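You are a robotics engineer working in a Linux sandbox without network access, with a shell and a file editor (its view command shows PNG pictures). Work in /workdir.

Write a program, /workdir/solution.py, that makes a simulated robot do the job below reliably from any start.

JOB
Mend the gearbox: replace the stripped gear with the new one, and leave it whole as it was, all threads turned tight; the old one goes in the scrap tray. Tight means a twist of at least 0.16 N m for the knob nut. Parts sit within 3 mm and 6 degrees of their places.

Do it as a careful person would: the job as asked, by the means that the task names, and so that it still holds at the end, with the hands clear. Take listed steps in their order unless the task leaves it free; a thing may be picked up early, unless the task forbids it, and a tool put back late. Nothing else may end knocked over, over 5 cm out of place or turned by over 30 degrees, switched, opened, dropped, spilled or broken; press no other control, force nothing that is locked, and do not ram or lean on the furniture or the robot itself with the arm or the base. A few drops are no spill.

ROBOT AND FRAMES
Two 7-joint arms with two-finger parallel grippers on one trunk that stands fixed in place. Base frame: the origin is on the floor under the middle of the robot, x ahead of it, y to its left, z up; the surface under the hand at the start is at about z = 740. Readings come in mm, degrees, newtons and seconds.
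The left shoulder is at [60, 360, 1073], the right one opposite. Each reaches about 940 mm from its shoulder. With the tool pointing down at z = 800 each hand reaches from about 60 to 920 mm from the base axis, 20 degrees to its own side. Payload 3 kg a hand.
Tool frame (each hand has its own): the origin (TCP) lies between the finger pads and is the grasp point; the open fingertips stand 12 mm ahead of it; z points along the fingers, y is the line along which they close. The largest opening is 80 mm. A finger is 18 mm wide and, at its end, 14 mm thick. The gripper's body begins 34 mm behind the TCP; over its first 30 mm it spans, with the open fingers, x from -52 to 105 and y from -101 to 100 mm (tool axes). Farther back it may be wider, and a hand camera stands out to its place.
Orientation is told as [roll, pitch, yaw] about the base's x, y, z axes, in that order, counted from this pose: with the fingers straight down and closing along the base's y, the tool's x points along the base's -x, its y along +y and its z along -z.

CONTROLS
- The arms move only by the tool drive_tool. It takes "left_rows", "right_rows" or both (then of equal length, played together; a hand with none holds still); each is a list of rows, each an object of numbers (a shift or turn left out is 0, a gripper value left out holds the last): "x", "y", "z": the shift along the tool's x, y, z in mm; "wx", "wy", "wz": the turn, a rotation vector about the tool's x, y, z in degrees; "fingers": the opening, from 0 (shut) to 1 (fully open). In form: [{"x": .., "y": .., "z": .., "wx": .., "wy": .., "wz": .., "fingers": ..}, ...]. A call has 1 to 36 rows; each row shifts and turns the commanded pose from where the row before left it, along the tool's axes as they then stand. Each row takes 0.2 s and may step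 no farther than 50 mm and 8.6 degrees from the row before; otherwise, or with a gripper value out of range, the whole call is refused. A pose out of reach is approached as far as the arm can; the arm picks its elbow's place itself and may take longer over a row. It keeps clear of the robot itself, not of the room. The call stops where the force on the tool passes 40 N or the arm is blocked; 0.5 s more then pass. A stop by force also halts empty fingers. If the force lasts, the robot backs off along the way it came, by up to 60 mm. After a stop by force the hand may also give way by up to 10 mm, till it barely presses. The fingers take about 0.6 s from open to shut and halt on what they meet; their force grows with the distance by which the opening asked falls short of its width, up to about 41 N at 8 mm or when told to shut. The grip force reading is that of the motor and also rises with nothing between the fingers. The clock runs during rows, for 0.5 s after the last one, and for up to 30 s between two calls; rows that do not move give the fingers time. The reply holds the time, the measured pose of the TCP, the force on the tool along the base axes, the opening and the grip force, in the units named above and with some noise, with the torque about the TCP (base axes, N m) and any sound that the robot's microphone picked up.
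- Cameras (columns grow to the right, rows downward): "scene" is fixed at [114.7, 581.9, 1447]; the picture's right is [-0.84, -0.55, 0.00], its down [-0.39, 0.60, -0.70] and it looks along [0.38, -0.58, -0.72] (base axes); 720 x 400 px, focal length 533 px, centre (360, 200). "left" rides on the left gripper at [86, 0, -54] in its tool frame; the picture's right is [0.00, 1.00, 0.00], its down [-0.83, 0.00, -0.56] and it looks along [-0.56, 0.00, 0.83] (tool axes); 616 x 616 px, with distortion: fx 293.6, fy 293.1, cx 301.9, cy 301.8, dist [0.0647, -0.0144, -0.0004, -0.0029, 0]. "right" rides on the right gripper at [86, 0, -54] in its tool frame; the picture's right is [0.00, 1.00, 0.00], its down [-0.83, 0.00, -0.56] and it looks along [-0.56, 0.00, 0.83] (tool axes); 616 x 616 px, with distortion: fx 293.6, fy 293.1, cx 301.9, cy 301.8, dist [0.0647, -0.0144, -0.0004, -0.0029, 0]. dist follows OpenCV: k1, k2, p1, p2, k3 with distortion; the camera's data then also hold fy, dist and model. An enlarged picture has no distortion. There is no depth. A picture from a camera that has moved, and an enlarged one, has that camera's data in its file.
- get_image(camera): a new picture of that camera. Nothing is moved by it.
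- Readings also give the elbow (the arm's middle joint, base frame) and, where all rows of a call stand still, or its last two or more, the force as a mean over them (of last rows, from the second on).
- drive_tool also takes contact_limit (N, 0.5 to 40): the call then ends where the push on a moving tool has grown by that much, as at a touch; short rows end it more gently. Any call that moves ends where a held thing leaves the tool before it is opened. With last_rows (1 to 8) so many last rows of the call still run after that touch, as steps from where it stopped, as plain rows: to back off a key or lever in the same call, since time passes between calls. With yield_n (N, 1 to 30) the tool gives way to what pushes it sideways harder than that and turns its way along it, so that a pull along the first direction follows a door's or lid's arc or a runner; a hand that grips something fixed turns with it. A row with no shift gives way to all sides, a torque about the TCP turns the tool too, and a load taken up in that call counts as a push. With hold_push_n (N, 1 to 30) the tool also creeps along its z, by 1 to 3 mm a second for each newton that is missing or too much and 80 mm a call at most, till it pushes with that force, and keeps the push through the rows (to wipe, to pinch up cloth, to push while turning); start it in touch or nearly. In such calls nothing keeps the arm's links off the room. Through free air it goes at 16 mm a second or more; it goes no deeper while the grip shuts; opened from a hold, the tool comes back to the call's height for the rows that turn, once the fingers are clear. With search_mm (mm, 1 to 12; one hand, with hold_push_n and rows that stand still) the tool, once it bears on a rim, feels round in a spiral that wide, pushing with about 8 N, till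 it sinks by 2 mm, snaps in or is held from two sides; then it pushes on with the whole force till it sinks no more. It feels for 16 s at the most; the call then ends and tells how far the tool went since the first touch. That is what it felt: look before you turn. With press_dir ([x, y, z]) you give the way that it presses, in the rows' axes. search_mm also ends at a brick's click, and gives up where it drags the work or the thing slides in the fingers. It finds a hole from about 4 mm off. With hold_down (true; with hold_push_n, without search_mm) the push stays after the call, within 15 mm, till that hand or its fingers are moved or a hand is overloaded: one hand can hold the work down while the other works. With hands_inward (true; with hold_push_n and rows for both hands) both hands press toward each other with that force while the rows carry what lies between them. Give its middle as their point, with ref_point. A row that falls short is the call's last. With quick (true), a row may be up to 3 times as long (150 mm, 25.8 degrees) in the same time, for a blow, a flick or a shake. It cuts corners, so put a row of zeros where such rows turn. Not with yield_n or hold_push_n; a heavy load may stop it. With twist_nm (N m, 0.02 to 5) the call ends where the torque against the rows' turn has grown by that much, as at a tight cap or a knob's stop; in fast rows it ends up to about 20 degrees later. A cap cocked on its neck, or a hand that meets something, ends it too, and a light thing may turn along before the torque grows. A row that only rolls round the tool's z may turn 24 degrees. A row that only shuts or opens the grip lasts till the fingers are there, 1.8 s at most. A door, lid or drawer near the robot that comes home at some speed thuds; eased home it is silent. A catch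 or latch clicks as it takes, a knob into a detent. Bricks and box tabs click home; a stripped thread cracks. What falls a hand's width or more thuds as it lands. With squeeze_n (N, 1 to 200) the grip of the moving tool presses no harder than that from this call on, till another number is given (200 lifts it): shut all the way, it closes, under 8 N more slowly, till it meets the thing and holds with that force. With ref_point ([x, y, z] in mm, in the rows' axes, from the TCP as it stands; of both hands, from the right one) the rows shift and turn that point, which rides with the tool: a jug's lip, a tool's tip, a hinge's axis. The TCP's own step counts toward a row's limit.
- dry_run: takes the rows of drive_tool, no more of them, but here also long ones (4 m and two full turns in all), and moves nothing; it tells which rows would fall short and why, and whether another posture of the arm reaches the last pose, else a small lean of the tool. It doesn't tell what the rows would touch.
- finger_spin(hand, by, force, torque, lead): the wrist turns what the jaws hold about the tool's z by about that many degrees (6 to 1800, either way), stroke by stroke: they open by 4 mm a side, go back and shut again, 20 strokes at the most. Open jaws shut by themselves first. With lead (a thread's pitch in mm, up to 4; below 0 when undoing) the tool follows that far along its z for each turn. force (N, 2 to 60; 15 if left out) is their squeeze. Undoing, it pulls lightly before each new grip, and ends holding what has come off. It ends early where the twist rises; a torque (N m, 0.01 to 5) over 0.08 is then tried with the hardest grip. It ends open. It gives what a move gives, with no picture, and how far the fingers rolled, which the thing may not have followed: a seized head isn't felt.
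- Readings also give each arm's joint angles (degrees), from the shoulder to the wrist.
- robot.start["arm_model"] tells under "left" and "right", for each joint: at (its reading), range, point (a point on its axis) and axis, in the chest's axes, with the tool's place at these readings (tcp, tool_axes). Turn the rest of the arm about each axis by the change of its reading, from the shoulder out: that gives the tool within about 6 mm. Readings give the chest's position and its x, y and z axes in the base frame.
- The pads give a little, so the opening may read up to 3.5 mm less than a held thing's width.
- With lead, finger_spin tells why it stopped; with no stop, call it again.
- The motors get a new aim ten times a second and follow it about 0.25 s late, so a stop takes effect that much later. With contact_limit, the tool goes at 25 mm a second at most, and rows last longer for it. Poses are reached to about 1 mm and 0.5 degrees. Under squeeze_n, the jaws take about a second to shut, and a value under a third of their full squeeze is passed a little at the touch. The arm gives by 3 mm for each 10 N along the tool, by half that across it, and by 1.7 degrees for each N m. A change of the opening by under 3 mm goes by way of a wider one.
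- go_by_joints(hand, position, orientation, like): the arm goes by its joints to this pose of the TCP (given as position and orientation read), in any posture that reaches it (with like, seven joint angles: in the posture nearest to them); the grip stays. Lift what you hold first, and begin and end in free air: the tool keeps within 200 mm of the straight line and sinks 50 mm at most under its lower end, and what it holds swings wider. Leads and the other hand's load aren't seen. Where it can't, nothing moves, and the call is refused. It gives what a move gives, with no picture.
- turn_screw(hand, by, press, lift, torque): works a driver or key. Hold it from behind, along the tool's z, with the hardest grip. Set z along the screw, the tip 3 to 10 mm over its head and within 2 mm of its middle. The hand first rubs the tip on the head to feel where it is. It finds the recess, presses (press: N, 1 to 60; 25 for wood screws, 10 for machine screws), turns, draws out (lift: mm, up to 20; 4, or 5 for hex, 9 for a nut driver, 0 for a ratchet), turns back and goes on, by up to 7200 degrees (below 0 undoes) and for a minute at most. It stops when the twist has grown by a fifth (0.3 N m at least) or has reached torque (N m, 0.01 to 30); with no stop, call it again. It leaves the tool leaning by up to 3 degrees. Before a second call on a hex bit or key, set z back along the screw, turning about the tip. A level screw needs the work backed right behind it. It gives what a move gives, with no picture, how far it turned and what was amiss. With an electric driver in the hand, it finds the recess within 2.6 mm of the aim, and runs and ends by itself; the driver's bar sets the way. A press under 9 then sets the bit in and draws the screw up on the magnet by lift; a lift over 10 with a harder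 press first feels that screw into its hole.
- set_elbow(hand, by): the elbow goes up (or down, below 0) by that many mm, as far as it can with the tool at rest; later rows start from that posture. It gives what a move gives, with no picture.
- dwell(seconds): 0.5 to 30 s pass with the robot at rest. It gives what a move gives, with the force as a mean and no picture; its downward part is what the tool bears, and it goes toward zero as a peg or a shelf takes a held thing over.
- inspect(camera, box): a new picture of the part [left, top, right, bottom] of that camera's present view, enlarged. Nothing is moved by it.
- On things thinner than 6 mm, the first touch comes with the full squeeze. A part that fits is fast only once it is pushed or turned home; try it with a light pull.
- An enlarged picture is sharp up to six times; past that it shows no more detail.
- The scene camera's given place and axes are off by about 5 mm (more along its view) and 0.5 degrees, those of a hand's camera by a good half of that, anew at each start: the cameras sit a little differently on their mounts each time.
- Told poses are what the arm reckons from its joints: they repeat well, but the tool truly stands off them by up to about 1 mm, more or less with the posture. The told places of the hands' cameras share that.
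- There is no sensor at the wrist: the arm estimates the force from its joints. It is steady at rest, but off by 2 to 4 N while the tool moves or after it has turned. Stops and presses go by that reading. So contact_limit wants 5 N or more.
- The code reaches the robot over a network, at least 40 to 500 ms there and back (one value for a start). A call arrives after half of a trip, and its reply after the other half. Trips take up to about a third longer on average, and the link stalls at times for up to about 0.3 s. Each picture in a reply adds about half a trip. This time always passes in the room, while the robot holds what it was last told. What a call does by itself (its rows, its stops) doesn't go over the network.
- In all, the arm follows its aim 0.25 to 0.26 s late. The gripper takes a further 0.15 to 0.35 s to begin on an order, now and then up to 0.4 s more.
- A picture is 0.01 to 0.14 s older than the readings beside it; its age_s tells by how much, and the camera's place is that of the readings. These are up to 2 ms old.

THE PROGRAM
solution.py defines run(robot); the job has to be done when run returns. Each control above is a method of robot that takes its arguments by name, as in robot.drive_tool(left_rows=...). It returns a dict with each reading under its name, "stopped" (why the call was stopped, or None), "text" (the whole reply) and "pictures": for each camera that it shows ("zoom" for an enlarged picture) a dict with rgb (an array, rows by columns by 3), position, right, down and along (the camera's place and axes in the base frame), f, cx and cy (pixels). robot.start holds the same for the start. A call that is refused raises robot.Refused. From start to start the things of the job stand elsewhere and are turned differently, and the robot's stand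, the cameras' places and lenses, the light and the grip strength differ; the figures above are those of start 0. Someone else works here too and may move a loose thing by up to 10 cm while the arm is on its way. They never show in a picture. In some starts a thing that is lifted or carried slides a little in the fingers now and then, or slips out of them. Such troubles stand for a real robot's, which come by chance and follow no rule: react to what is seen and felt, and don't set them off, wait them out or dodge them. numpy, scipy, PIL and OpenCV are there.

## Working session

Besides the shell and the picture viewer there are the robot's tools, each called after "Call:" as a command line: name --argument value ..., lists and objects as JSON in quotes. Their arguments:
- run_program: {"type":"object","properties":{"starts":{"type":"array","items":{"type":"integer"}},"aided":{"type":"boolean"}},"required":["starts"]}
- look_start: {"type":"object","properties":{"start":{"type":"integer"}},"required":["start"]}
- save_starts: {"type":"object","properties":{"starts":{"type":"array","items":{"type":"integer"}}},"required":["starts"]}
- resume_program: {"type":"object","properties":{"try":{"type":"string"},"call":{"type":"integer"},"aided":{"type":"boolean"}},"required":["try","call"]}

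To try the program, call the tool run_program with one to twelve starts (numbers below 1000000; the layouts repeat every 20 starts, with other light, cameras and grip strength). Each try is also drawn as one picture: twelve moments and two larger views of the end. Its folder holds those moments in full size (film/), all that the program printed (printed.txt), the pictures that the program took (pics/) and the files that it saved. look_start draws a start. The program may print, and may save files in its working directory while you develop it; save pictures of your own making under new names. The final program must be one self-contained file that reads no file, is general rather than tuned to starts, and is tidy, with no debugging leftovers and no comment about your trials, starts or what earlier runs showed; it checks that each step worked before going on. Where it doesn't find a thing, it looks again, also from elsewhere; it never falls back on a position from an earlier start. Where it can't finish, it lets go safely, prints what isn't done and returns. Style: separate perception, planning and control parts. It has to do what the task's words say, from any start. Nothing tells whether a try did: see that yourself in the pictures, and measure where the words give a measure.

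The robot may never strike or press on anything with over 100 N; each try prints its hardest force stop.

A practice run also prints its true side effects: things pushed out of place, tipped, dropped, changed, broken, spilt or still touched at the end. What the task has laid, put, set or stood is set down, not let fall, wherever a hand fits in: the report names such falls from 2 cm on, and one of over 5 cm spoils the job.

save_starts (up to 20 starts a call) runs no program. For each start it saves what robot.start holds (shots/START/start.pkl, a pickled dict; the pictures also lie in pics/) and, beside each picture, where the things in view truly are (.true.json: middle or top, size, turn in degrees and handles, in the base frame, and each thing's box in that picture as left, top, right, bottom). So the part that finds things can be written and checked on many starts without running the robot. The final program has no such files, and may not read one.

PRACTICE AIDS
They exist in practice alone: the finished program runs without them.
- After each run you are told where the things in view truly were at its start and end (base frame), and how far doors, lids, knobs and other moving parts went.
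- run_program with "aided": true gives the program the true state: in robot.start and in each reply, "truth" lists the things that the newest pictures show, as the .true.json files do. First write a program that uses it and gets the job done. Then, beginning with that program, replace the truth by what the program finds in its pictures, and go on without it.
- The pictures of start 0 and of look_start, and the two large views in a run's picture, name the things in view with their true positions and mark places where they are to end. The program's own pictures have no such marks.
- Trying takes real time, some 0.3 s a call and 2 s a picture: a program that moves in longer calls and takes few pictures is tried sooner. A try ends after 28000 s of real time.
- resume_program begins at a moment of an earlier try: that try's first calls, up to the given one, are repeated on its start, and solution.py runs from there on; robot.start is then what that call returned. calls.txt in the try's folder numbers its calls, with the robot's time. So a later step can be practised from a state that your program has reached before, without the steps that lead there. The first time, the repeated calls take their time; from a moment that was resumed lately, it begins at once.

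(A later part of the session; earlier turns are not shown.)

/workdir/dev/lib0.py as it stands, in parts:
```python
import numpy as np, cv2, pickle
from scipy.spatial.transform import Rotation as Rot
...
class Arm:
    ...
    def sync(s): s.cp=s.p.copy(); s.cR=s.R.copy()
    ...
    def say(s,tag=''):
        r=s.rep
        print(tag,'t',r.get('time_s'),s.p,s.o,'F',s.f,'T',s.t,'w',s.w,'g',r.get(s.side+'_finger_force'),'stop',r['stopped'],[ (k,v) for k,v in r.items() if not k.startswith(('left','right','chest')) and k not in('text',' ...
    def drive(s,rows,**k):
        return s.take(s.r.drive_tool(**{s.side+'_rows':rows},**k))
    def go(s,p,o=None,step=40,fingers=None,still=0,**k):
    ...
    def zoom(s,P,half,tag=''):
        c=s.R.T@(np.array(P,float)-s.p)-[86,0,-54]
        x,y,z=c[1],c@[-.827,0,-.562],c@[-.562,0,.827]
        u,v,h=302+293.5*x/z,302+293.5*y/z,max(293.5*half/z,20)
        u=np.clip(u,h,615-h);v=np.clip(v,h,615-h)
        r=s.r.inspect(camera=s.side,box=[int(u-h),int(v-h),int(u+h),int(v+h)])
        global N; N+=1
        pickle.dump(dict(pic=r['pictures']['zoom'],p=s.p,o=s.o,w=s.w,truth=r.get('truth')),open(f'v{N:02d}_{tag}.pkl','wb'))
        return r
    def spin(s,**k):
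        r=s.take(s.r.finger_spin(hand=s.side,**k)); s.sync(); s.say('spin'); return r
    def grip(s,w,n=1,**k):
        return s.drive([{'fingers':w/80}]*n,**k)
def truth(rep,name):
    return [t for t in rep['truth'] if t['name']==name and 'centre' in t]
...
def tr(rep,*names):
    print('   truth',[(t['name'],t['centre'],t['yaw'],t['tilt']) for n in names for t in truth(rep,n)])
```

View /workdir/pics/a.png

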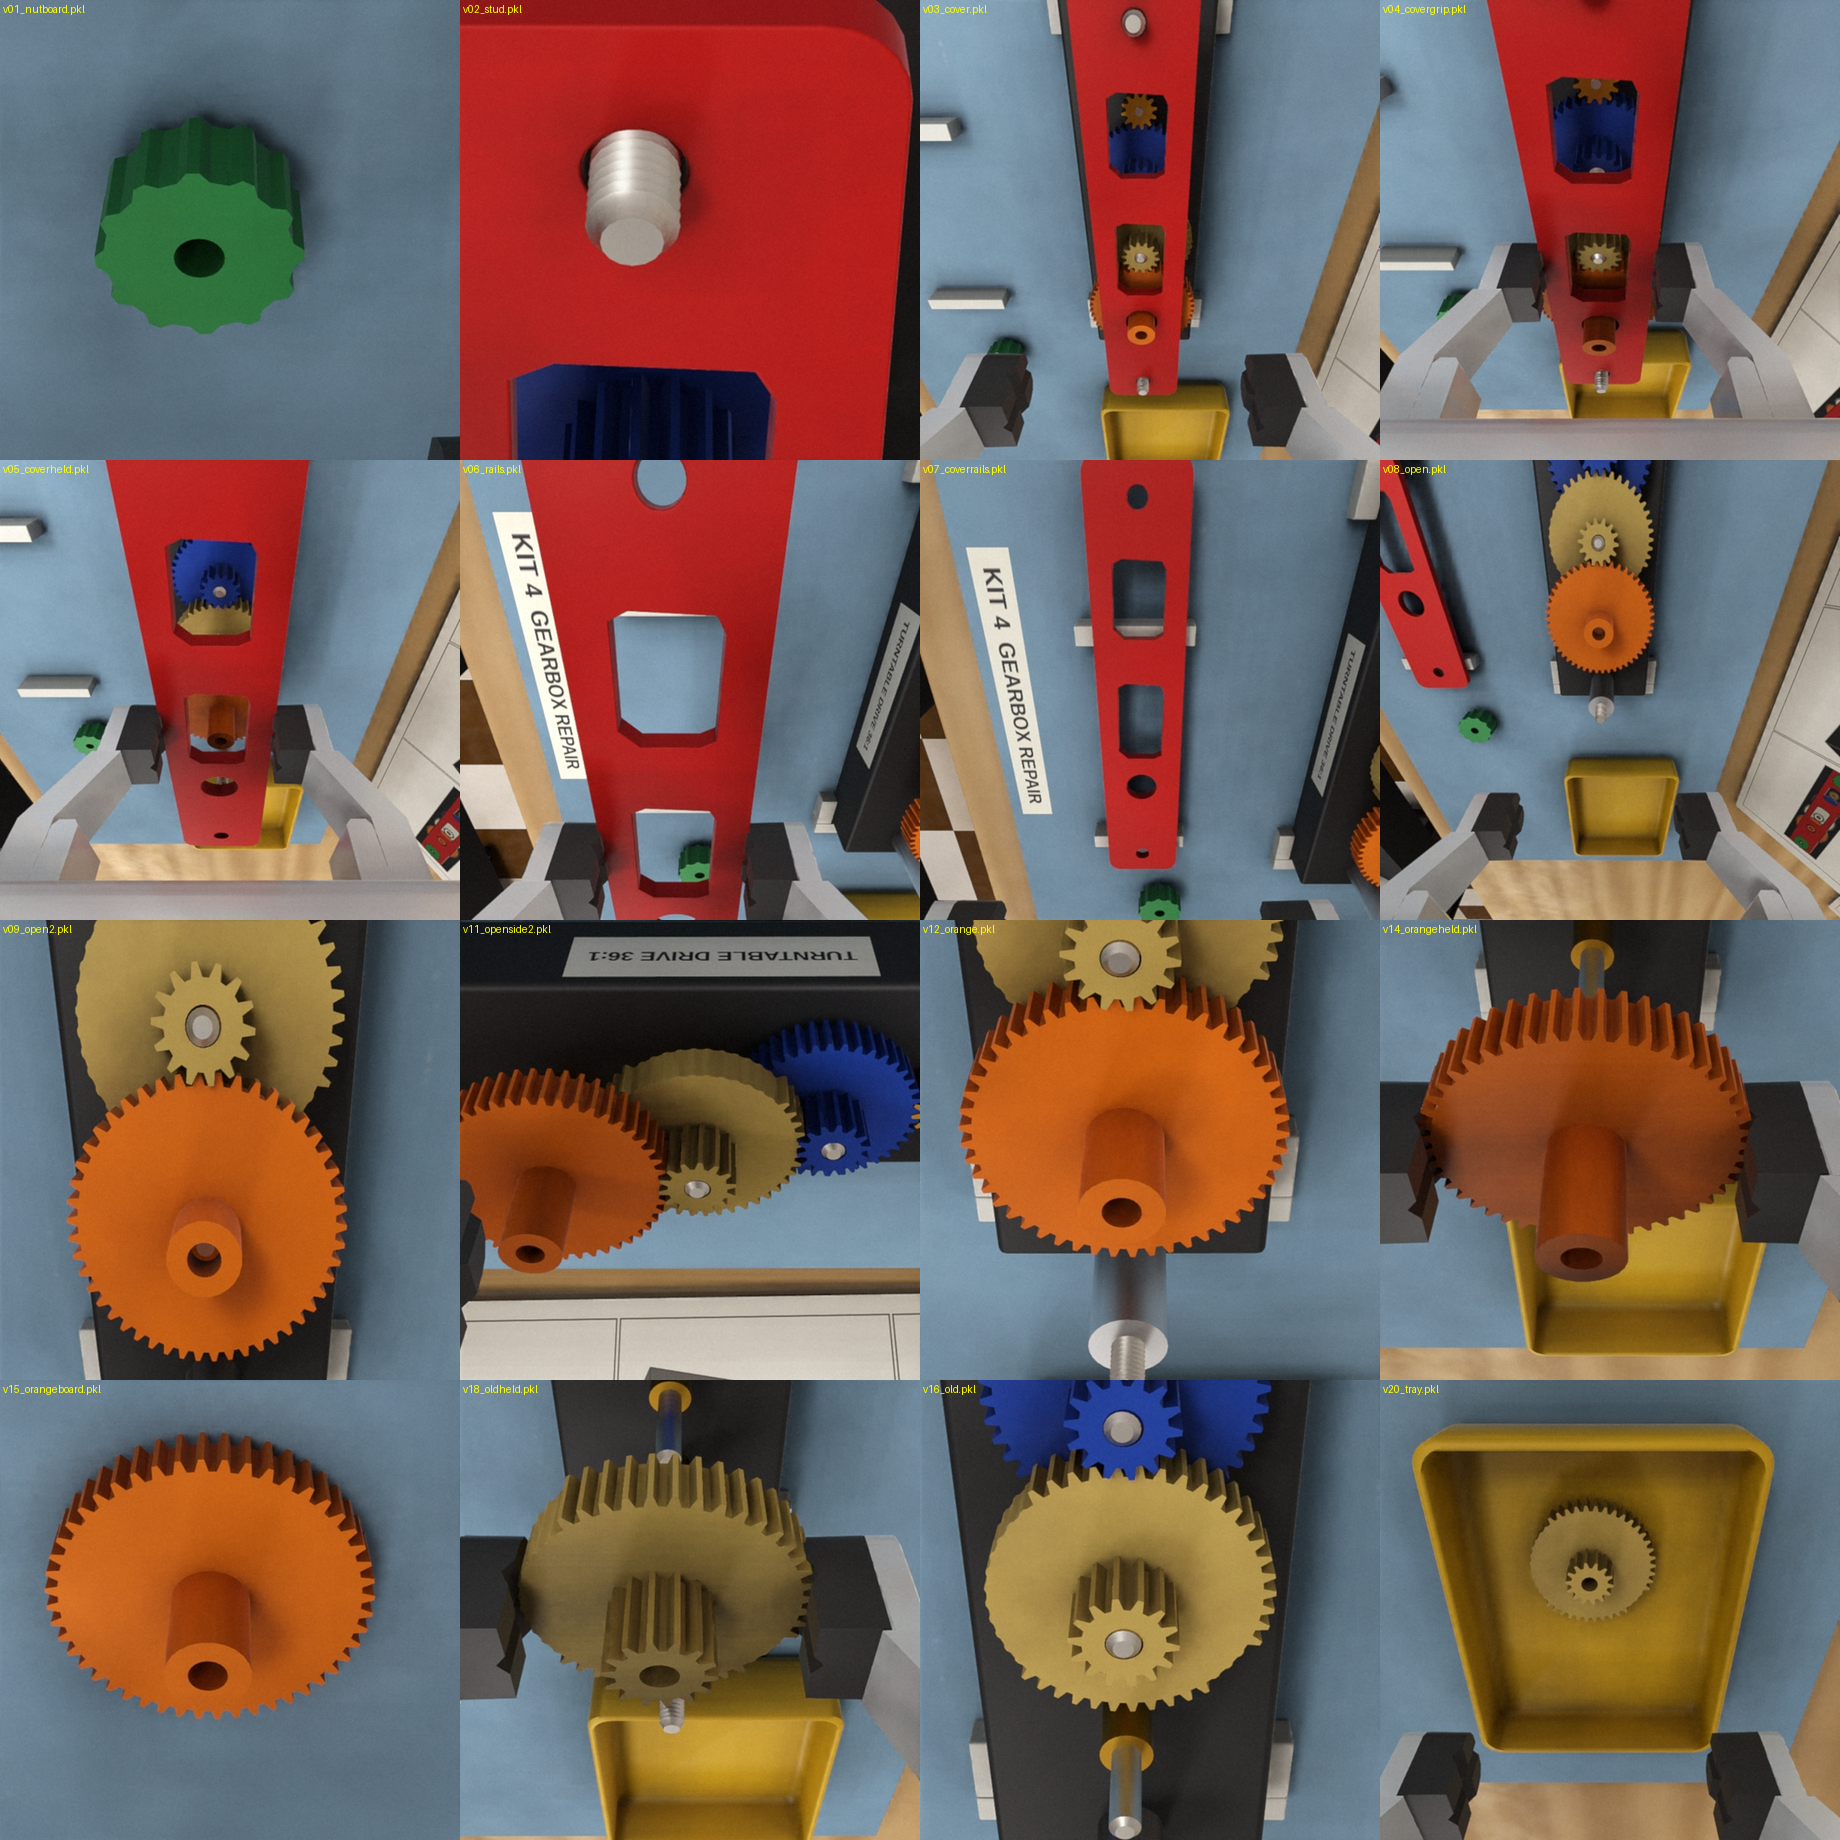

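```bash
cd /workdir; python3 - <<'E'
s=open('dev/lib0.py').read()
s=s.replace("max(293.5*half/z,20)","min(max(293.5*half/z,20),300)")
s=s.replace("""'stop',r['stopped'],[ (k,v) for k,v in r.items() if not k.startswith(('left','right','chest'))""","""'j7',r.get(s.side+'_joint angles',[0])[-1],(r['stopped'] or '')[:110],[ (k,v) for k,v in r.items() if not k.startswith(('left','right','chest','stopped'))""")
s=s.replace("import numpy as np, cv2, pickle","import numpy as np, cv2, pickle, time\nnp.set_printoptions(suppress=True,precision=2)\nT0=time.time()")
s=s.replace("print(tag,'t',r.get('time_s'),","print(tag,'t',r.get('time_s'),int(time.time()-T0),")
open('dev/lib0.py','w').write(s)
E
cat dev/lib0.py - > solution.py <<'E'
def stroke(L,deg,lead,grip=21,back=True,**k):
    n=int(np.ceil(abs(deg)/23.9))
    r=L.drive([{'fingers':grip/80}]+[{'wz':deg/n,'z':lead*deg/360/n}]*n,**k); L.say(' str')
    if r['stopped']: L.sync(); return r
    if back:
        L.drive([{'fingers':36/80}]+[{'wz':-deg/n}]*n)
    L.sync(); return r
def turn(L,deg):
    n=int(np.ceil(abs(deg)/23.9)) or 1
    L.drive([{'wz':deg/n}]*n); L.cR=L.cR@Rot.from_rotvec([0,0,deg],degrees=True).as_matrix()
def to_j7(L,j):
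    turn(L,L.rep['left_joint angles'][6]-j)
def fine(L,p,o):
    L.go(p,o)
    for i in range(3):
        e=np.array(p)-L.p
        if np.linalg.norm(e[:2])<.35: break
        L.go(L.cp+e*[.7,.7,0])
def run(robot):
    L=Arm(robot,'left'); R=Arm(robot,'right')
    S=robot.start
    gx,gy,_=truth(S,'gearbox base')[0]['centre']; tray=truth(S,'scrap tray')[0]['centre']; new=truth(S,'new gear')[0]['centre']
    R.go([400,-480,1080]); R.say('R')
    Y=[0,0,-90]
    L.go([gx-20,gy+80,1000],[0,0,0])
    parks=[[gx-150,gy+140],[gx-110,gy-140]]
    for dy,pk in zip((80,-80),parks):
        L.go([gx,gy+dy,880],[0,0,0],fingers=45); to_j7(L,-195); L.say('pre')
        L.go([gx,gy+dy,830],step=15); L.say('at')
        for i in range(7): stroke(L,-300,1,grip=18 if i==0 else 21)
        tr(L.zoom([gx,gy+dy,830],25,'nut'),'knob nut')
        for i in range(3):
            stroke(L,-300,1,back=False)
            z=L.cp[2]; L.go(L.cp+[0,0,3],step=1.5); L.say('pull'); tr(L.zoom([gx,gy+dy,835],25,'nutpull'),'knob nut')
            if L.p[2]-z>2.2 and abs(L.f[2])<5: break
            L.go(L.cp-[0,0,3]); L.grip(36); turn(L,300)
        L.go([gx,gy+dy,860]); turn(L,(L.o[2]+90)%360); L.go([*pk,860],Y); L.zoom(L.p,25,'nutheld'); L.go([*pk,770]); L.go([*pk,758],step=2,contact_limit=5); L.say('down')
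        L.grip(45); L.go([*pk,880])
    L.go([gx,gy,880],Y,fingers=60); L.go([gx,gy,823],step=20); L.grip(0,squeeze_n=30)
    L.go([gx,gy,850],step=5,contact_limit=15); L.say('lift')
    L.go([gx-115,gy,850]); L.go([gx-115,gy,780]); L.go([gx-115,gy,765],step=2,contact_limit=5); L.grip(60); L.go([gx-115,gy,860],Y)
    L.go([gx,gy-36,860],Y,fingers=65); L.go([gx,gy-36,813],step=20); L.grip(0,squeeze_n=20); L.go([gx,gy-36,850],step=5,contact_limit=15)
    op=[gx-140,gy+220]
    L.go([*op,860]); L.go([*op,770]); L.go([*op,755],step=2,contact_limit=5); L.grip(65); L.go([*op,860],Y)
    L.go([gx,gy-5,860]); L.go([gx,gy-5,803],step=20); L.grip(0); L.go([gx,gy-5,850],step=5,contact_limit=15)
    L.go([*tray[:2],850]); L.go([*tray[:2],775]); L.go([*tray[:2],760],step=2,contact_limit=5); L.say('down'); L.grip(55); L.go([*tray[:2],870],Y)
    L.go([gx,gy-50,870],fingers=80); L.zoom([gx,gy,800],100,'bare'); L.zoom([gx,gy,800],45,'bare2')
    L.go([gx,gy-5,850]); L.zoom([gx,gy-5,800],25,'shaft')
    L.go([gx-45,gy,860],[0,0,0]); L.go([gx-53,gy,815],[0,-10,0]); L.zoom([gx,gy,800],100,'bareside'); L.zoom([gx,gy-10,800],40,'bareside2')
    L.go([gx-53,gy,880],[0,0,0])
    L.go([new[0],new[1]-60,860],Y); r=L.zoom(new,26,'newtop'); new=truth(r,'new gear')[0]['centre']
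    L.go([*new[:2],860]); L.go([*new[:2],810],fingers=60); L.zoom(new,30,'new'); L.go([*new[:2],763.5],step=20); L.grip(0); L.say('grip')
    L.go([*new[:2],860]); L.zoom(L.p,30,'newheld')
    def insert(name,y,seat,above):
        fine(L,[gx,y,above],Y); L.say('above'); tr(L.zoom(L.p-[0,0,10],35,'above'),name,'blue gear','new gear')
        L.go([*L.cp[:2],seat-3],step=2,contact_limit=6); L.say('ins'); tr(L.zoom(L.p-[0,0,10],35,'ins'),name,'blue gear','new gear')
        if L.p[2]>seat+11:
            r=L.drive([{'x':0}]*3,hold_push_n=6,search_mm=3); L.sync(); L.say('search'); tr(L.zoom(L.p-[0,0,10],35,'ins'),name,'blue gear','new gear')
        if L.p[2]>seat+1.5:
            r=L.drive([{'wz':2}]*4+[{'wz':-2}]*8+[{'wz':2}]*4,hold_push_n=4); L.sync(); L.say('wiggle'); tr(L.zoom(L.p-[0,0,10],35,'ins'),name,'blue gear','new gear')
        L.grip(62); L.go([gx,y,865],Y); tr(L.zoom([gx,y,seat],40,'after'),name)
    L.go([gx,gy-5,860]); insert('new gear',gy-5,803.5,828)
    L.go([*op,860]); r=L.zoom([*op,760],30,'or'); op=truth(r,'orange gear')[0]['centre'][:2]
    L.go([*op,860]);L.go([*op,763.5],step=25); L.grip(0); L.go([*op,860]); L.go([gx,gy-36,860]); insert('orange gear',gy-36,813.5,838)
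    L.go([gx-115,gy,860]); r=L.zoom([gx-115,gy,760],90,'cov'); c=truth(r,'gearbox cover')[0]; tr(r,'gearbox cover')
    L.go([*c['centre'][:2],860],[0,0,c['yaw']]); L.go([*c['centre'][:2],774],step=25); L.grip(0,squeeze_n=30); L.go([*c['centre'][:2],850]); L.go([gx,gy,850],Y); insert('gearbox cover',gy,823,841)
    for dy,pk in zip((80,-80),parks):
        L.go([*pk,865],Y,fingers=45); r=L.zoom([*pk,760],40,'nutb'); pk=min((t['centre'] for t in truth(r,'knob nut')),key=lambda c:np.hypot(c[0]-pk[0],c[1]-pk[1]))[:2]
        L.go([*pk,865]); L.go([*pk,764],step=25); L.grip(21,squeeze_n=200); L.go([*pk,865]); L.go([gx,gy+dy,865]); to_j7(L,-195)
        fine(L,[gx,gy+dy,841],None); L.say('above'); L.go([*L.cp[:2],830],step=1,contact_limit=5); L.say('on stud'); tr(L.zoom(L.p-[0,0,5],25,'onstud'),'knob nut')
        L.drive([{'wz':15}]*20,hold_push_n=4); L.sync(); L.say('first'); tr(L.zoom(L.p-[0,0,5],25,'first'),'knob nut')
        L.go(L.cp+[0,0,2],step=1); L.say('pull'); L.go(L.cp-[0,0,2],step=1); L.say('back')
        L.grip(36); turn(L,-300); tr(L.zoom(L.p-[0,0,5],25,'rel'),'knob nut')
        for i in range(6):
            if stroke(L,300,1,twist_nm=0.5)['stopped']: break
        tr(L.zoom(L.p-[0,0,5],25,'rel'),'knob nut')
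        r=L.spin(by=900,lead=1,torque=0.25,force=15); print(r['text'][-300:]); tr(L.zoom(L.p-[0,0,5],25,'tight'),'knob nut')
        to_j7(L,0); L.grip(0); L.drive([{'x':0}]*2); L.say('base')
        for i in range(6 if dy>0 else 14):
            L.drive([{'wz':0.5 if i<6 else 2}]); L.say('tw')
        L.grip(45); L.say('open'); L.sync(); L.go([gx,gy+dy,870])
    L.go([gx,gy,900],Y); tr(L.zoom([gx,gy,820],100,'end'),'knob nut','gearbox cover','new gear','orange gear')
E
```

```text
(no output)
```

Call:
run_program --starts '[0,4,13]' --aided true

```text
start 0: the program ran to its end; ended at 417 s after 243 calls; force stops 6, the hardest at 44 N; side effects: gear case was pushed out of place; picture: runs/005_start0/film.png
truly, at the start (base frame, mm): blue gear middle [463.0, 124.0, 789.0], turned -90.0 degrees; new gear middle [401.0, 326.0, 759.0], turned -96.0 degrees; orange gear middle [463.0, 64.0, 812.0], turned -90.0 degrees; gearbox cover middle [463.0, 100.0, 813.0], turned -90.0 degrees; knob nut middle [463.0, 180.0, 824.0], turned -90.0 degrees; knob nut middle [463.0, 20.0, 824.0], turned -90.0 degrees; stripped gear middle [463.0, 95.0, 799.0], turned -90.0 degrees; scrap tray top [478.0, -135.0, 754.0], turned -90.0 degrees; gearbox base middle [463.0, 100.0, 786.0], turned -90.0 degrees; scrap tray middle [478.0, -135.0, 763.0], turned -90.0 degrees; gearbox repair board middle [428.0, 100.0, 751.0], turned -90.0 degrees; gearbox leaflet middle [699.0, 63.0, 873.0], turned -89.0 degrees; controller leaflet middle [932.0, -205.0, 873.0], turned -90.0 degrees; cup leaflet middle [932.0, 410.0, 873.0], turned -90.0 degrees
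truly, at the end (base frame, mm): blue gear middle [330.0, -28.0, 792.0], turned 19.0 degrees; new gear middle [464.0, 95.0, 759.0], turned -96.0 degrees; orange gear middle [385.0, -9.0, 818.0], turned -160.0 degrees; gearbox cover middle [351.0, -20.0, 818.0], turned 18.0 degrees; knob nut middle [411.0, 119.0, 758.0], turned 152.0 degrees; knob nut middle [426.0, 5.0, 832.0], turned -21.0 degrees; stripped gear middle [357.0, -19.0, 804.0], turned 12.0 degrees; scrap tray top [383.0, -212.0, 754.0], turned -45.0 degrees; gearbox repair board middle [428.0, 100.0, 751.0], turned -90.0 degrees; gearbox base middle [353.0, -20.0, 790.0], turned 19.0 degrees; gearbox leaflet middle [712.0, 62.0, 873.0], turned -88.0 degrees; scrap tray middle [383.0, -212.0, 763.0], turned -45.0 degrees; black patch lead middle [548.0, -643.0, 743.0]; black patch plug middle [649.0, -598.0, 746.0], turned -90.0 degrees
 0.5   0.  -85.4] F [ 1.6  0.9 -2.7] T [ 0.09  0.16 -0.09] w 0.0 g 0.0 j7 -5.5  [('stops so far', '6, the hardest at 44 N')]
tw t 404.4 878 [465.6  18.1 840.5] [  0.6   0.  -85.9] F [ 2.9  1.5 -2.8] T [ 0.06  0.15 -0.05] w 0.0 g 0.0 j7 -5.9  [('stops so far', '6, the hardest at 44 N')]
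tw t 405.2 880 [465.8  18.4 840.6] [  0.6   0.  -86.4] F [ 1.4  0.5 -3.2] T [ 0.11  0.16 -0.11] w 0.0 g 0.2 j7 -6.4  [('stops so far', '6, the hardest at 44 N')]
tw t 406.0 882 [465.5  18.3 840.6] [  0.6   0.  -86.9] F [ 3.   1.6 -2.9] T [ 0.03  0.04 -0.03] w 0.0 g 0.0 j7 -6.8  [('stops so far', '6, the hardest at 44 N')]
tw t 406.8 884 [465.6  18.6 840.6] [  0.6   0.  -87.5] F [ 1.4  0.9 -2.6] T [ 0.06  0.04 -0.03] w 0.0 g 0.0 j7 -7.4  [('stops so far', '6, the hardest at 44 N')]
tw t 407.6 886 [465.3  18.8 840.6] [  0.6   0.  -89.4] F [ 2.2  1.1 -2.9] T [ 0.01  0.19 -0.11] w 0.0 g 0.1 j7 -9.2  [('stops so far', '6, the hardest at 44 N')]
tw t 408.4 888 [465.4  18.7 840.6] [  0.3  -0.2 -91.3] F [ 2.4  0.3 -3.3] T [ 0.2   0.12 -0.2 ] w 0.0 g 0.0 j7 -11.4  [('stops so far', '6, the hardest at 44 N')]
tw t 409.2 890 [465.4  18.5 840.8] [  0.5  -0.1 -93.4] F [ 2.4 -1.2 -3. ] T [ 0.22  0.22 -0.18] w 0.0 g 0.2 j7 -13.2  [('stops so far', '6, the hardest at 44 N')]
tw t 410.0 892 [465.5  18.5 840.8] [  0.5  -0.1 -95.4] F [ 1.7 -1.2 -2.3] T [ 0.25  0.14 -0.19] w 0.0 g 0.0 j7 -15.2  [('stops so far', '6, the hardest at 44 N')]
tw t 410.8 893 [465.6  18.5 840.8] [  0.5  -0.1 -97.4] F [ 1.4 -1.5 -1.6] T [ 0.23  0.11 -0.2 ] w 0.0 g 0.1 j7 -17.1  [('stops so far', '6, the hardest at 44 N')]
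tw t 411.6 895 [465.3  18.1 841. ] [  0.5  -0.1 -99.4] F [ 1.2 -2.  -1.6] T [ 0.27  0.19 -0.08] w 0.0 g 0.1 j7 -19.0  [('stops so far', '6, the hardest at 44 N')]
tw t 412.3 895 [465.2  18.1 841. ] [   0.5   -0.1 -101.4] F [ 1.5 -1.2 -1.8] T [ 0.32  0.04 -0.11] w 0.0 g 0.1 j7 -20.9  [('stops so far', '6, the hardest at 44 N')]
tw t 413.1 896 [465.3  18.1 840.9] [   0.5   -0.1 -103.4] F [ 1.  -1.1 -1.6] T [ 0.32  0.02 -0.07] w 0.0 g 0.2 j7 -22.8  [('stops so far', '6, the hardest at 44 N')]
open t 414.3 899 [465.5  18.2 841. ] [   0.5   -0.1 -103.4] F [ 2.1  0.3 -1.5] T [ 0.36  0.21 -0.08] w 44.9 g 0.0 j7 -22.8  [('stops so far', '6, the hardest at 44 N')]
   truth [('knob nut', [411.0, 119.0, 758.0], 152.0, 0), ('knob nut', [426.0, 5.0, 832.0], -21.0, 3), ('gearbox cover', [351.0, -20.0, 818.0], 18.0, 3), ('new gear', [464.0, 95.0, 759.0], -96.0, 0), ('orange gear', [385.0, -9.0, 818.0], -160.0, 3)]

start 4: the program crashed; ended at 181 s after 73 calls; force stops 1, the hardest at 40 N; side effects: gear cover is still touched; picture: runs/005_start4/film.png
truly, at the start (base frame, mm): blue gear middle [463.0, 174.0, 789.0], turned -90.0 degrees; new gear middle [469.0, 359.0, 759.0], turned 168.0 degrees; orange gear middle [463.0, 114.0, 812.0], turned -90.0 degrees; gearbox cover middle [463.0, 150.0, 813.0], turned -90.0 degrees; knob nut middle [463.0, 230.0, 824.0], turned -90.0 degrees; knob nut middle [463.0, 70.0, 824.0], turned -90.0 degrees; stripped gear middle [463.0, 145.0, 799.0], turned -90.0 degrees; scrap tray top [478.0, -85.0, 754.0], turned -90.0 degrees; scrap tray middle [478.0, -85.0, 763.0], turned -90.0 degrees; gearbox base middle [463.0, 150.0, 786.0], turned -90.0 degrees; gearbox repair board middle [428.0, 150.0, 751.0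], turned -90.0 degrees; gearbox leaflet middle [705.0, 76.0, 873.0], turned -94.0 degrees
truly, at the end (base frame, mm): blue gear middle [462.0, 173.0, 789.0], turned -90.0 degrees; new gear middle [469.0, 359.0, 759.0], turned 168.0 degrees; orange gear middle [463.0, 113.0, 812.0], turned -90.0 degrees; gearbox cover middle [463.0, 149.0, 815.0], turned -90.0 degrees; knob nut middle [312.0, 290.0, 758.0], turned -37.0 degrees; knob nut middle [462.0, 69.0, 830.0], turned 19.0 degrees; stripped gear middle [462.0, 144.0, 799.0], turned -90.0 degrees; scrap tray top [478.0, -85.0, 754.0], turned -90.0 degrees; gearbox base middle [463.0, 150.0, 786.0], turned -90.0 degrees; gearbox repair board middle [428.0, 150.0, 751.0], turned -90.0 degrees; scrap tray middle [478.0, -85.0, 763.0], turned -90.0 degrees; gearbox leaflet middle [705.0, 76.0, 873.0], turned -94.0 degrees; black patch lead middle [549.0, -593.0, 743.0]; black patch plug middle [649.0, -548.0, 746.0], turned -90.0 degrees; black patch plug middle [649.0, -638.0, 746.0], turned -90.0 degrees; red patch lead middle [549.0, -738.0, 743.0]
.0 323 [462.2  69.7 838.5] [ -0.2   0.3 117. ] F [ 4.1  5.6 -9. ] T [-0.67 -0.12 -1.35] w 24.9 g 23.8 j7 103.9  []
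 str t 138.7 341 [462.4  69.6 839.6] [  0.2   0.2 117. ] F [  3.4   5.4 -10.4] T [-0.9  -0.24 -1.19] w 24.9 g 23.0 j7 103.8  []
   truth [('knob nut', [312.0, 290.0, 758.0], -37.0, 0), ('knob nut', [463.0, 70.0, 830.0], -161.0, 0)]
 str t 146.2 363 [462.3  69.6 840.8] [  0.2   0.  117. ] F [ 0.8  4.8 -7.9] T [-0.83 -0.17 -1.12] w 23.7 g 16.7 j7 103.9  []
pull t 147.2 365 [462.3  69.7 844.7] [  0.2   0.1 116.8] F [ 1.2  4.7 -9.3] T [-0.99 -0.14 -1.23] w 23.7 g 16.8 j7 103.8  []
   truth [('knob nut', [312.0, 290.0, 758.0], -37.0, 0), ('knob nut', [462.0, 69.0, 834.0], 139.0, 0)]
 str t 156.5 386 [462.3  69.4 842.6] [  0.2   0.1 116.9] F [ 0.3  6.7 -9.9] T [-0.94 -0.25 -1.27] w 24.9 g 23.8 j7 103.8  []
pull t 157.5 389 [462.4  69.5 845.5] [  0.1   0.1 116.8] F [ 0.5  6.5 -9.5] T [-1.13 -0.14 -1.43] w 24.9 g 24.1 j7 103.8  []
   truth [('knob nut', [312.0, 290.0, 758.0], -37.0, 0), ('knob nut', [463.0, 69.0, 834.0], 79.0, 0)]
 str t 166.9 409 [462.   69.6 844. ] [  0.    0.1 116.9] F [ 0.8  6.2 -7.8] T [-1.1  -0.21 -1.26] w 24.9 g 23.7 j7 103.9  []
pull t 167.9 412 [462.2  69.5 846.8] [  0.    0.1 116.7] F [ 1.4  6.3 -8.5] T [-1.05 -0.23 -1.37] w 24.9 g 23.9 j7 103.8  []
   truth [('knob nut', [312.0, 290.0, 758.0], -37.0, 0), ('knob nut', [462.0, 69.0, 834.0], 19.0, 0)]
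Traceback (most recent call last):
  File "solution.py", line 90, in run
    L.go([gx,gy+dy,860]); turn(L,(L.o[2]+90)%360); L.go([*pk,860],Y); L.zoom(L.p,25,'nutheld'); L.go([*pk,770]); L.go([*pk,758],step=2,contact_limit=5); L.say('down')
                                                                                                                 ~~~~^^^^^^^^^^^^^^^^^^^^^^^^^^^^^^^^^^
  File "solution.py", line 32, in go
    r=s.drive(rows+[{'x':0}]*still,**k)
  File "solution.py", line 21, in drive
    return s.take(s.r.drive_tool(**{s.side+'_rows':rows},**k))
                  ~~~~~~~~~~~~~~^^^^^^^^^^^^^^^^^^^^^^^^^^^^^
Refused: the rows must be a list of 1 to 36 entries

start 13: the program ran to its end; ended at 546 s after 265 calls; force stops 4, the hardest at 40 N; side effects: none; picture: runs/005_start13/film.png
truly, at the start (base frame, mm): blue gear middle [513.0, 124.0, 789.0], turned -90.0 degrees; new gear middle [516.0, 350.0, 759.0], turned 123.0 degrees; orange gear middle [513.0, 64.0, 812.0], turned -90.0 degrees; gearbox cover middle [513.0, 100.0, 813.0], turned -90.0 degrees; knob nut middle [513.0, 180.0, 824.0], turned -90.0 degrees; knob nut middle [513.0, 20.0, 824.0], turned -90.0 degrees; stripped gear middle [513.0, 95.0, 799.0], turned -90.0 degrees; scrap tray top [528.0, -135.0, 754.0], turned -90.0 degrees; scrap tray middle [528.0, -135.0, 763.0], turned -90.0 degrees; gearbox leaflet middle [759.0, 68.0, 873.0], turned -90.0 degrees; gearbox base middle [513.0, 100.0, 786.0], turned -90.0 degrees; gearbox repair board middle [478.0, 100.0, 751.0], turned -90.0 degrees; cup leaflet middle [982.0, 410.0, 873.0], turned -90.0 degrees; controller leaflet middle [982.0, -205.0, 873.0], turned -90.0 degrees
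truly, at the end (base frame, mm): blue gear middle [513.0, 124.0, 789.0], turned -91.0 degrees; new gear middle [448.0, 290.0, 759.0], turned 124.0 degrees; orange gear middle [513.0, 64.0, 812.0], turned -92.0 degrees; gearbox cover middle [512.0, 100.0, 813.0], turned -90.0 degrees; knob nut middle [513.0, 180.0, 824.0], turned 164.0 degrees; knob nut middle [513.0, 20.0, 824.0], turned 36.0 degrees; stripped gear middle [530.0, -136.0, 763.0], turned -91.0 degrees; scrap tray top [528.0, -135.0, 754.0], turned -90.0 degrees; gearbox base middle [513.0, 100.0, 786.0], turned -90.0 degrees; gearbox repair board middle [478.0, 100.0, 751.0], turned -90.0 degrees; gearbox leaflet middle [759.0, 68.0, 873.0], turned -90.0 degrees; scrap tray middle [528.0, -135.0, 763.0], turned -90.0 degrees; black patch lead middle [599.0, -643.0, 743.0]
T [-0.35 -0.33  0.09] w 24.7 g 29.1 j7 -11.7  [('stops so far', '4, the hardest at 40 N')]
tw t 533.1 1300 [512.6  20.2 828.5] [  0.1  -0.4 -74.3] F [ 1.1 -2.9 -2.6] T [-0.24 -0.19  0.04] w 24.7 g 29.2 j7 -12.4  [('stops so far', '4, the hardest at 40 N')]
tw t 533.9 1303 [512.7  20.1 828.5] [  0.1  -0.3 -75.1] F [ 0.7 -2.  -1.4] T [-0.35 -0.14  0.11] w 24.7 g 29.1 j7 -13.1  [('stops so far', '4, the hardest at 40 N')]
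tw t 534.7 1305 [512.7  20.1 828.5] [  0.   -0.3 -75.3] F [ 1.7 -2.7 -2.7] T [-0.29 -0.29  0.01] w 24.7 g 28.9 j7 -13.3  [('stops so far', '4, the hardest at 40 N')]
tw t 535.5 1308 [512.8  20.1 828.5] [  0.   -0.2 -75.9] F [ 0.8 -3.1 -2.9] T [-0.31 -0.35  0.11] w 24.7 g 29.3 j7 -13.9  [('stops so far', '4, the hardest at 40 N')]
tw t 536.4 1310 [512.7  20.1 828.5] [  0.1  -0.4 -77.8] F [ 1.3 -4.7 -3.4] T [-0.29 -0.24  0.2 ] w 24.8 g 28.6 j7 -15.6  [('stops so far', '4, the hardest at 40 N')]
tw t 537.1 1313 [512.8  20.1 828.5] [  0.   -0.2 -79.7] F [ 0.4 -3.7 -3.5] T [-0.24 -0.39  0.14] w 24.8 g 29.5 j7 -17.3  [('stops so far', '4, the hardest at 40 N')]
tw t 538.0 1316 [512.8  20.1 828.5] [  0.1  -0.1 -81.8] F [ 1.5 -3.1 -4.1] T [-0.31 -0.19  0.08] w 24.8 g 29.4 j7 -19.2  [('stops so far', '4, the hardest at 40 N')]
tw t 538.8 1319 [512.8  20.1 828.5] [  0.1  -0.2 -83.5] F [ 0.7 -2.4 -3.8] T [-0.46 -0.45  0.09] w 24.8 g 28.9 j7 -20.6  [('stops so far', '4, the hardest at 40 N')]
tw t 539.6 1322 [512.8  20.1 828.5] [  0.1  -0.2 -85.7] F [ 1.5 -2.4 -3.9] T [-0.38 -0.29  0.14] w 24.8 g 29.1 j7 -22.7  [('stops so far', '4, the hardest at 40 N')]
tw t 540.4 1325 [512.7  20.1 828.5] [  0.2  -0.1 -87.5] F [ 1.4 -2.5 -3.7] T [-0.4  -0.26  0.17] w 24.8 g 28.9 j7 -24.2  [('stops so far', '4, the hardest at 40 N')]
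tw t 541.2 1327 [512.8  20.2 828.5] [  0.1  -0.1 -89.7] F [ 0.  -3.3 -3.2] T [-0.32 -0.39  0.13] w 25.0 g 29.0 j7 -26.3  [('stops so far', '4, the hardest at 40 N')]
tw t 542.0 1330 [512.8  20.4 828.5] [  0.   -0.1 -91.8] F [ 0.4 -3.1 -3.4] T [-0.31 -0.45  0.17] w 25.2 g 28.6 j7 -28.3  [('stops so far', '4, the hardest at 40 N')]
open t 543.5 1333 [512.3  20.4 828.6] [  0.5  -0.2 -92.5] F [ 0.2 -2.4 -3.5] T [-0.43 -0.53 -0.13] w 45.1 g 0.2 j7 -28.5  [('stops so far', '4, the hardest at 40 N')]
   truth [('knob nut', [513.0, 180.0, 824.0], 164.0, 0), ('knob nut', [513.0, 20.0, 824.0], 36.0, 0), ('gearbox cover', [512.0, 100.0, 813.0], -90.0, 0), ('new gear', [448.0, 290.0, 759.0], 124.0, 0), ('orange gear', [513.0, 64.0, 812.0], -92.0, 0)]
```

```bash
cd /workdir; ls runs
```

```text
002_start0
003_start0
004_start0
005_start0
005_start13
005_start4
```

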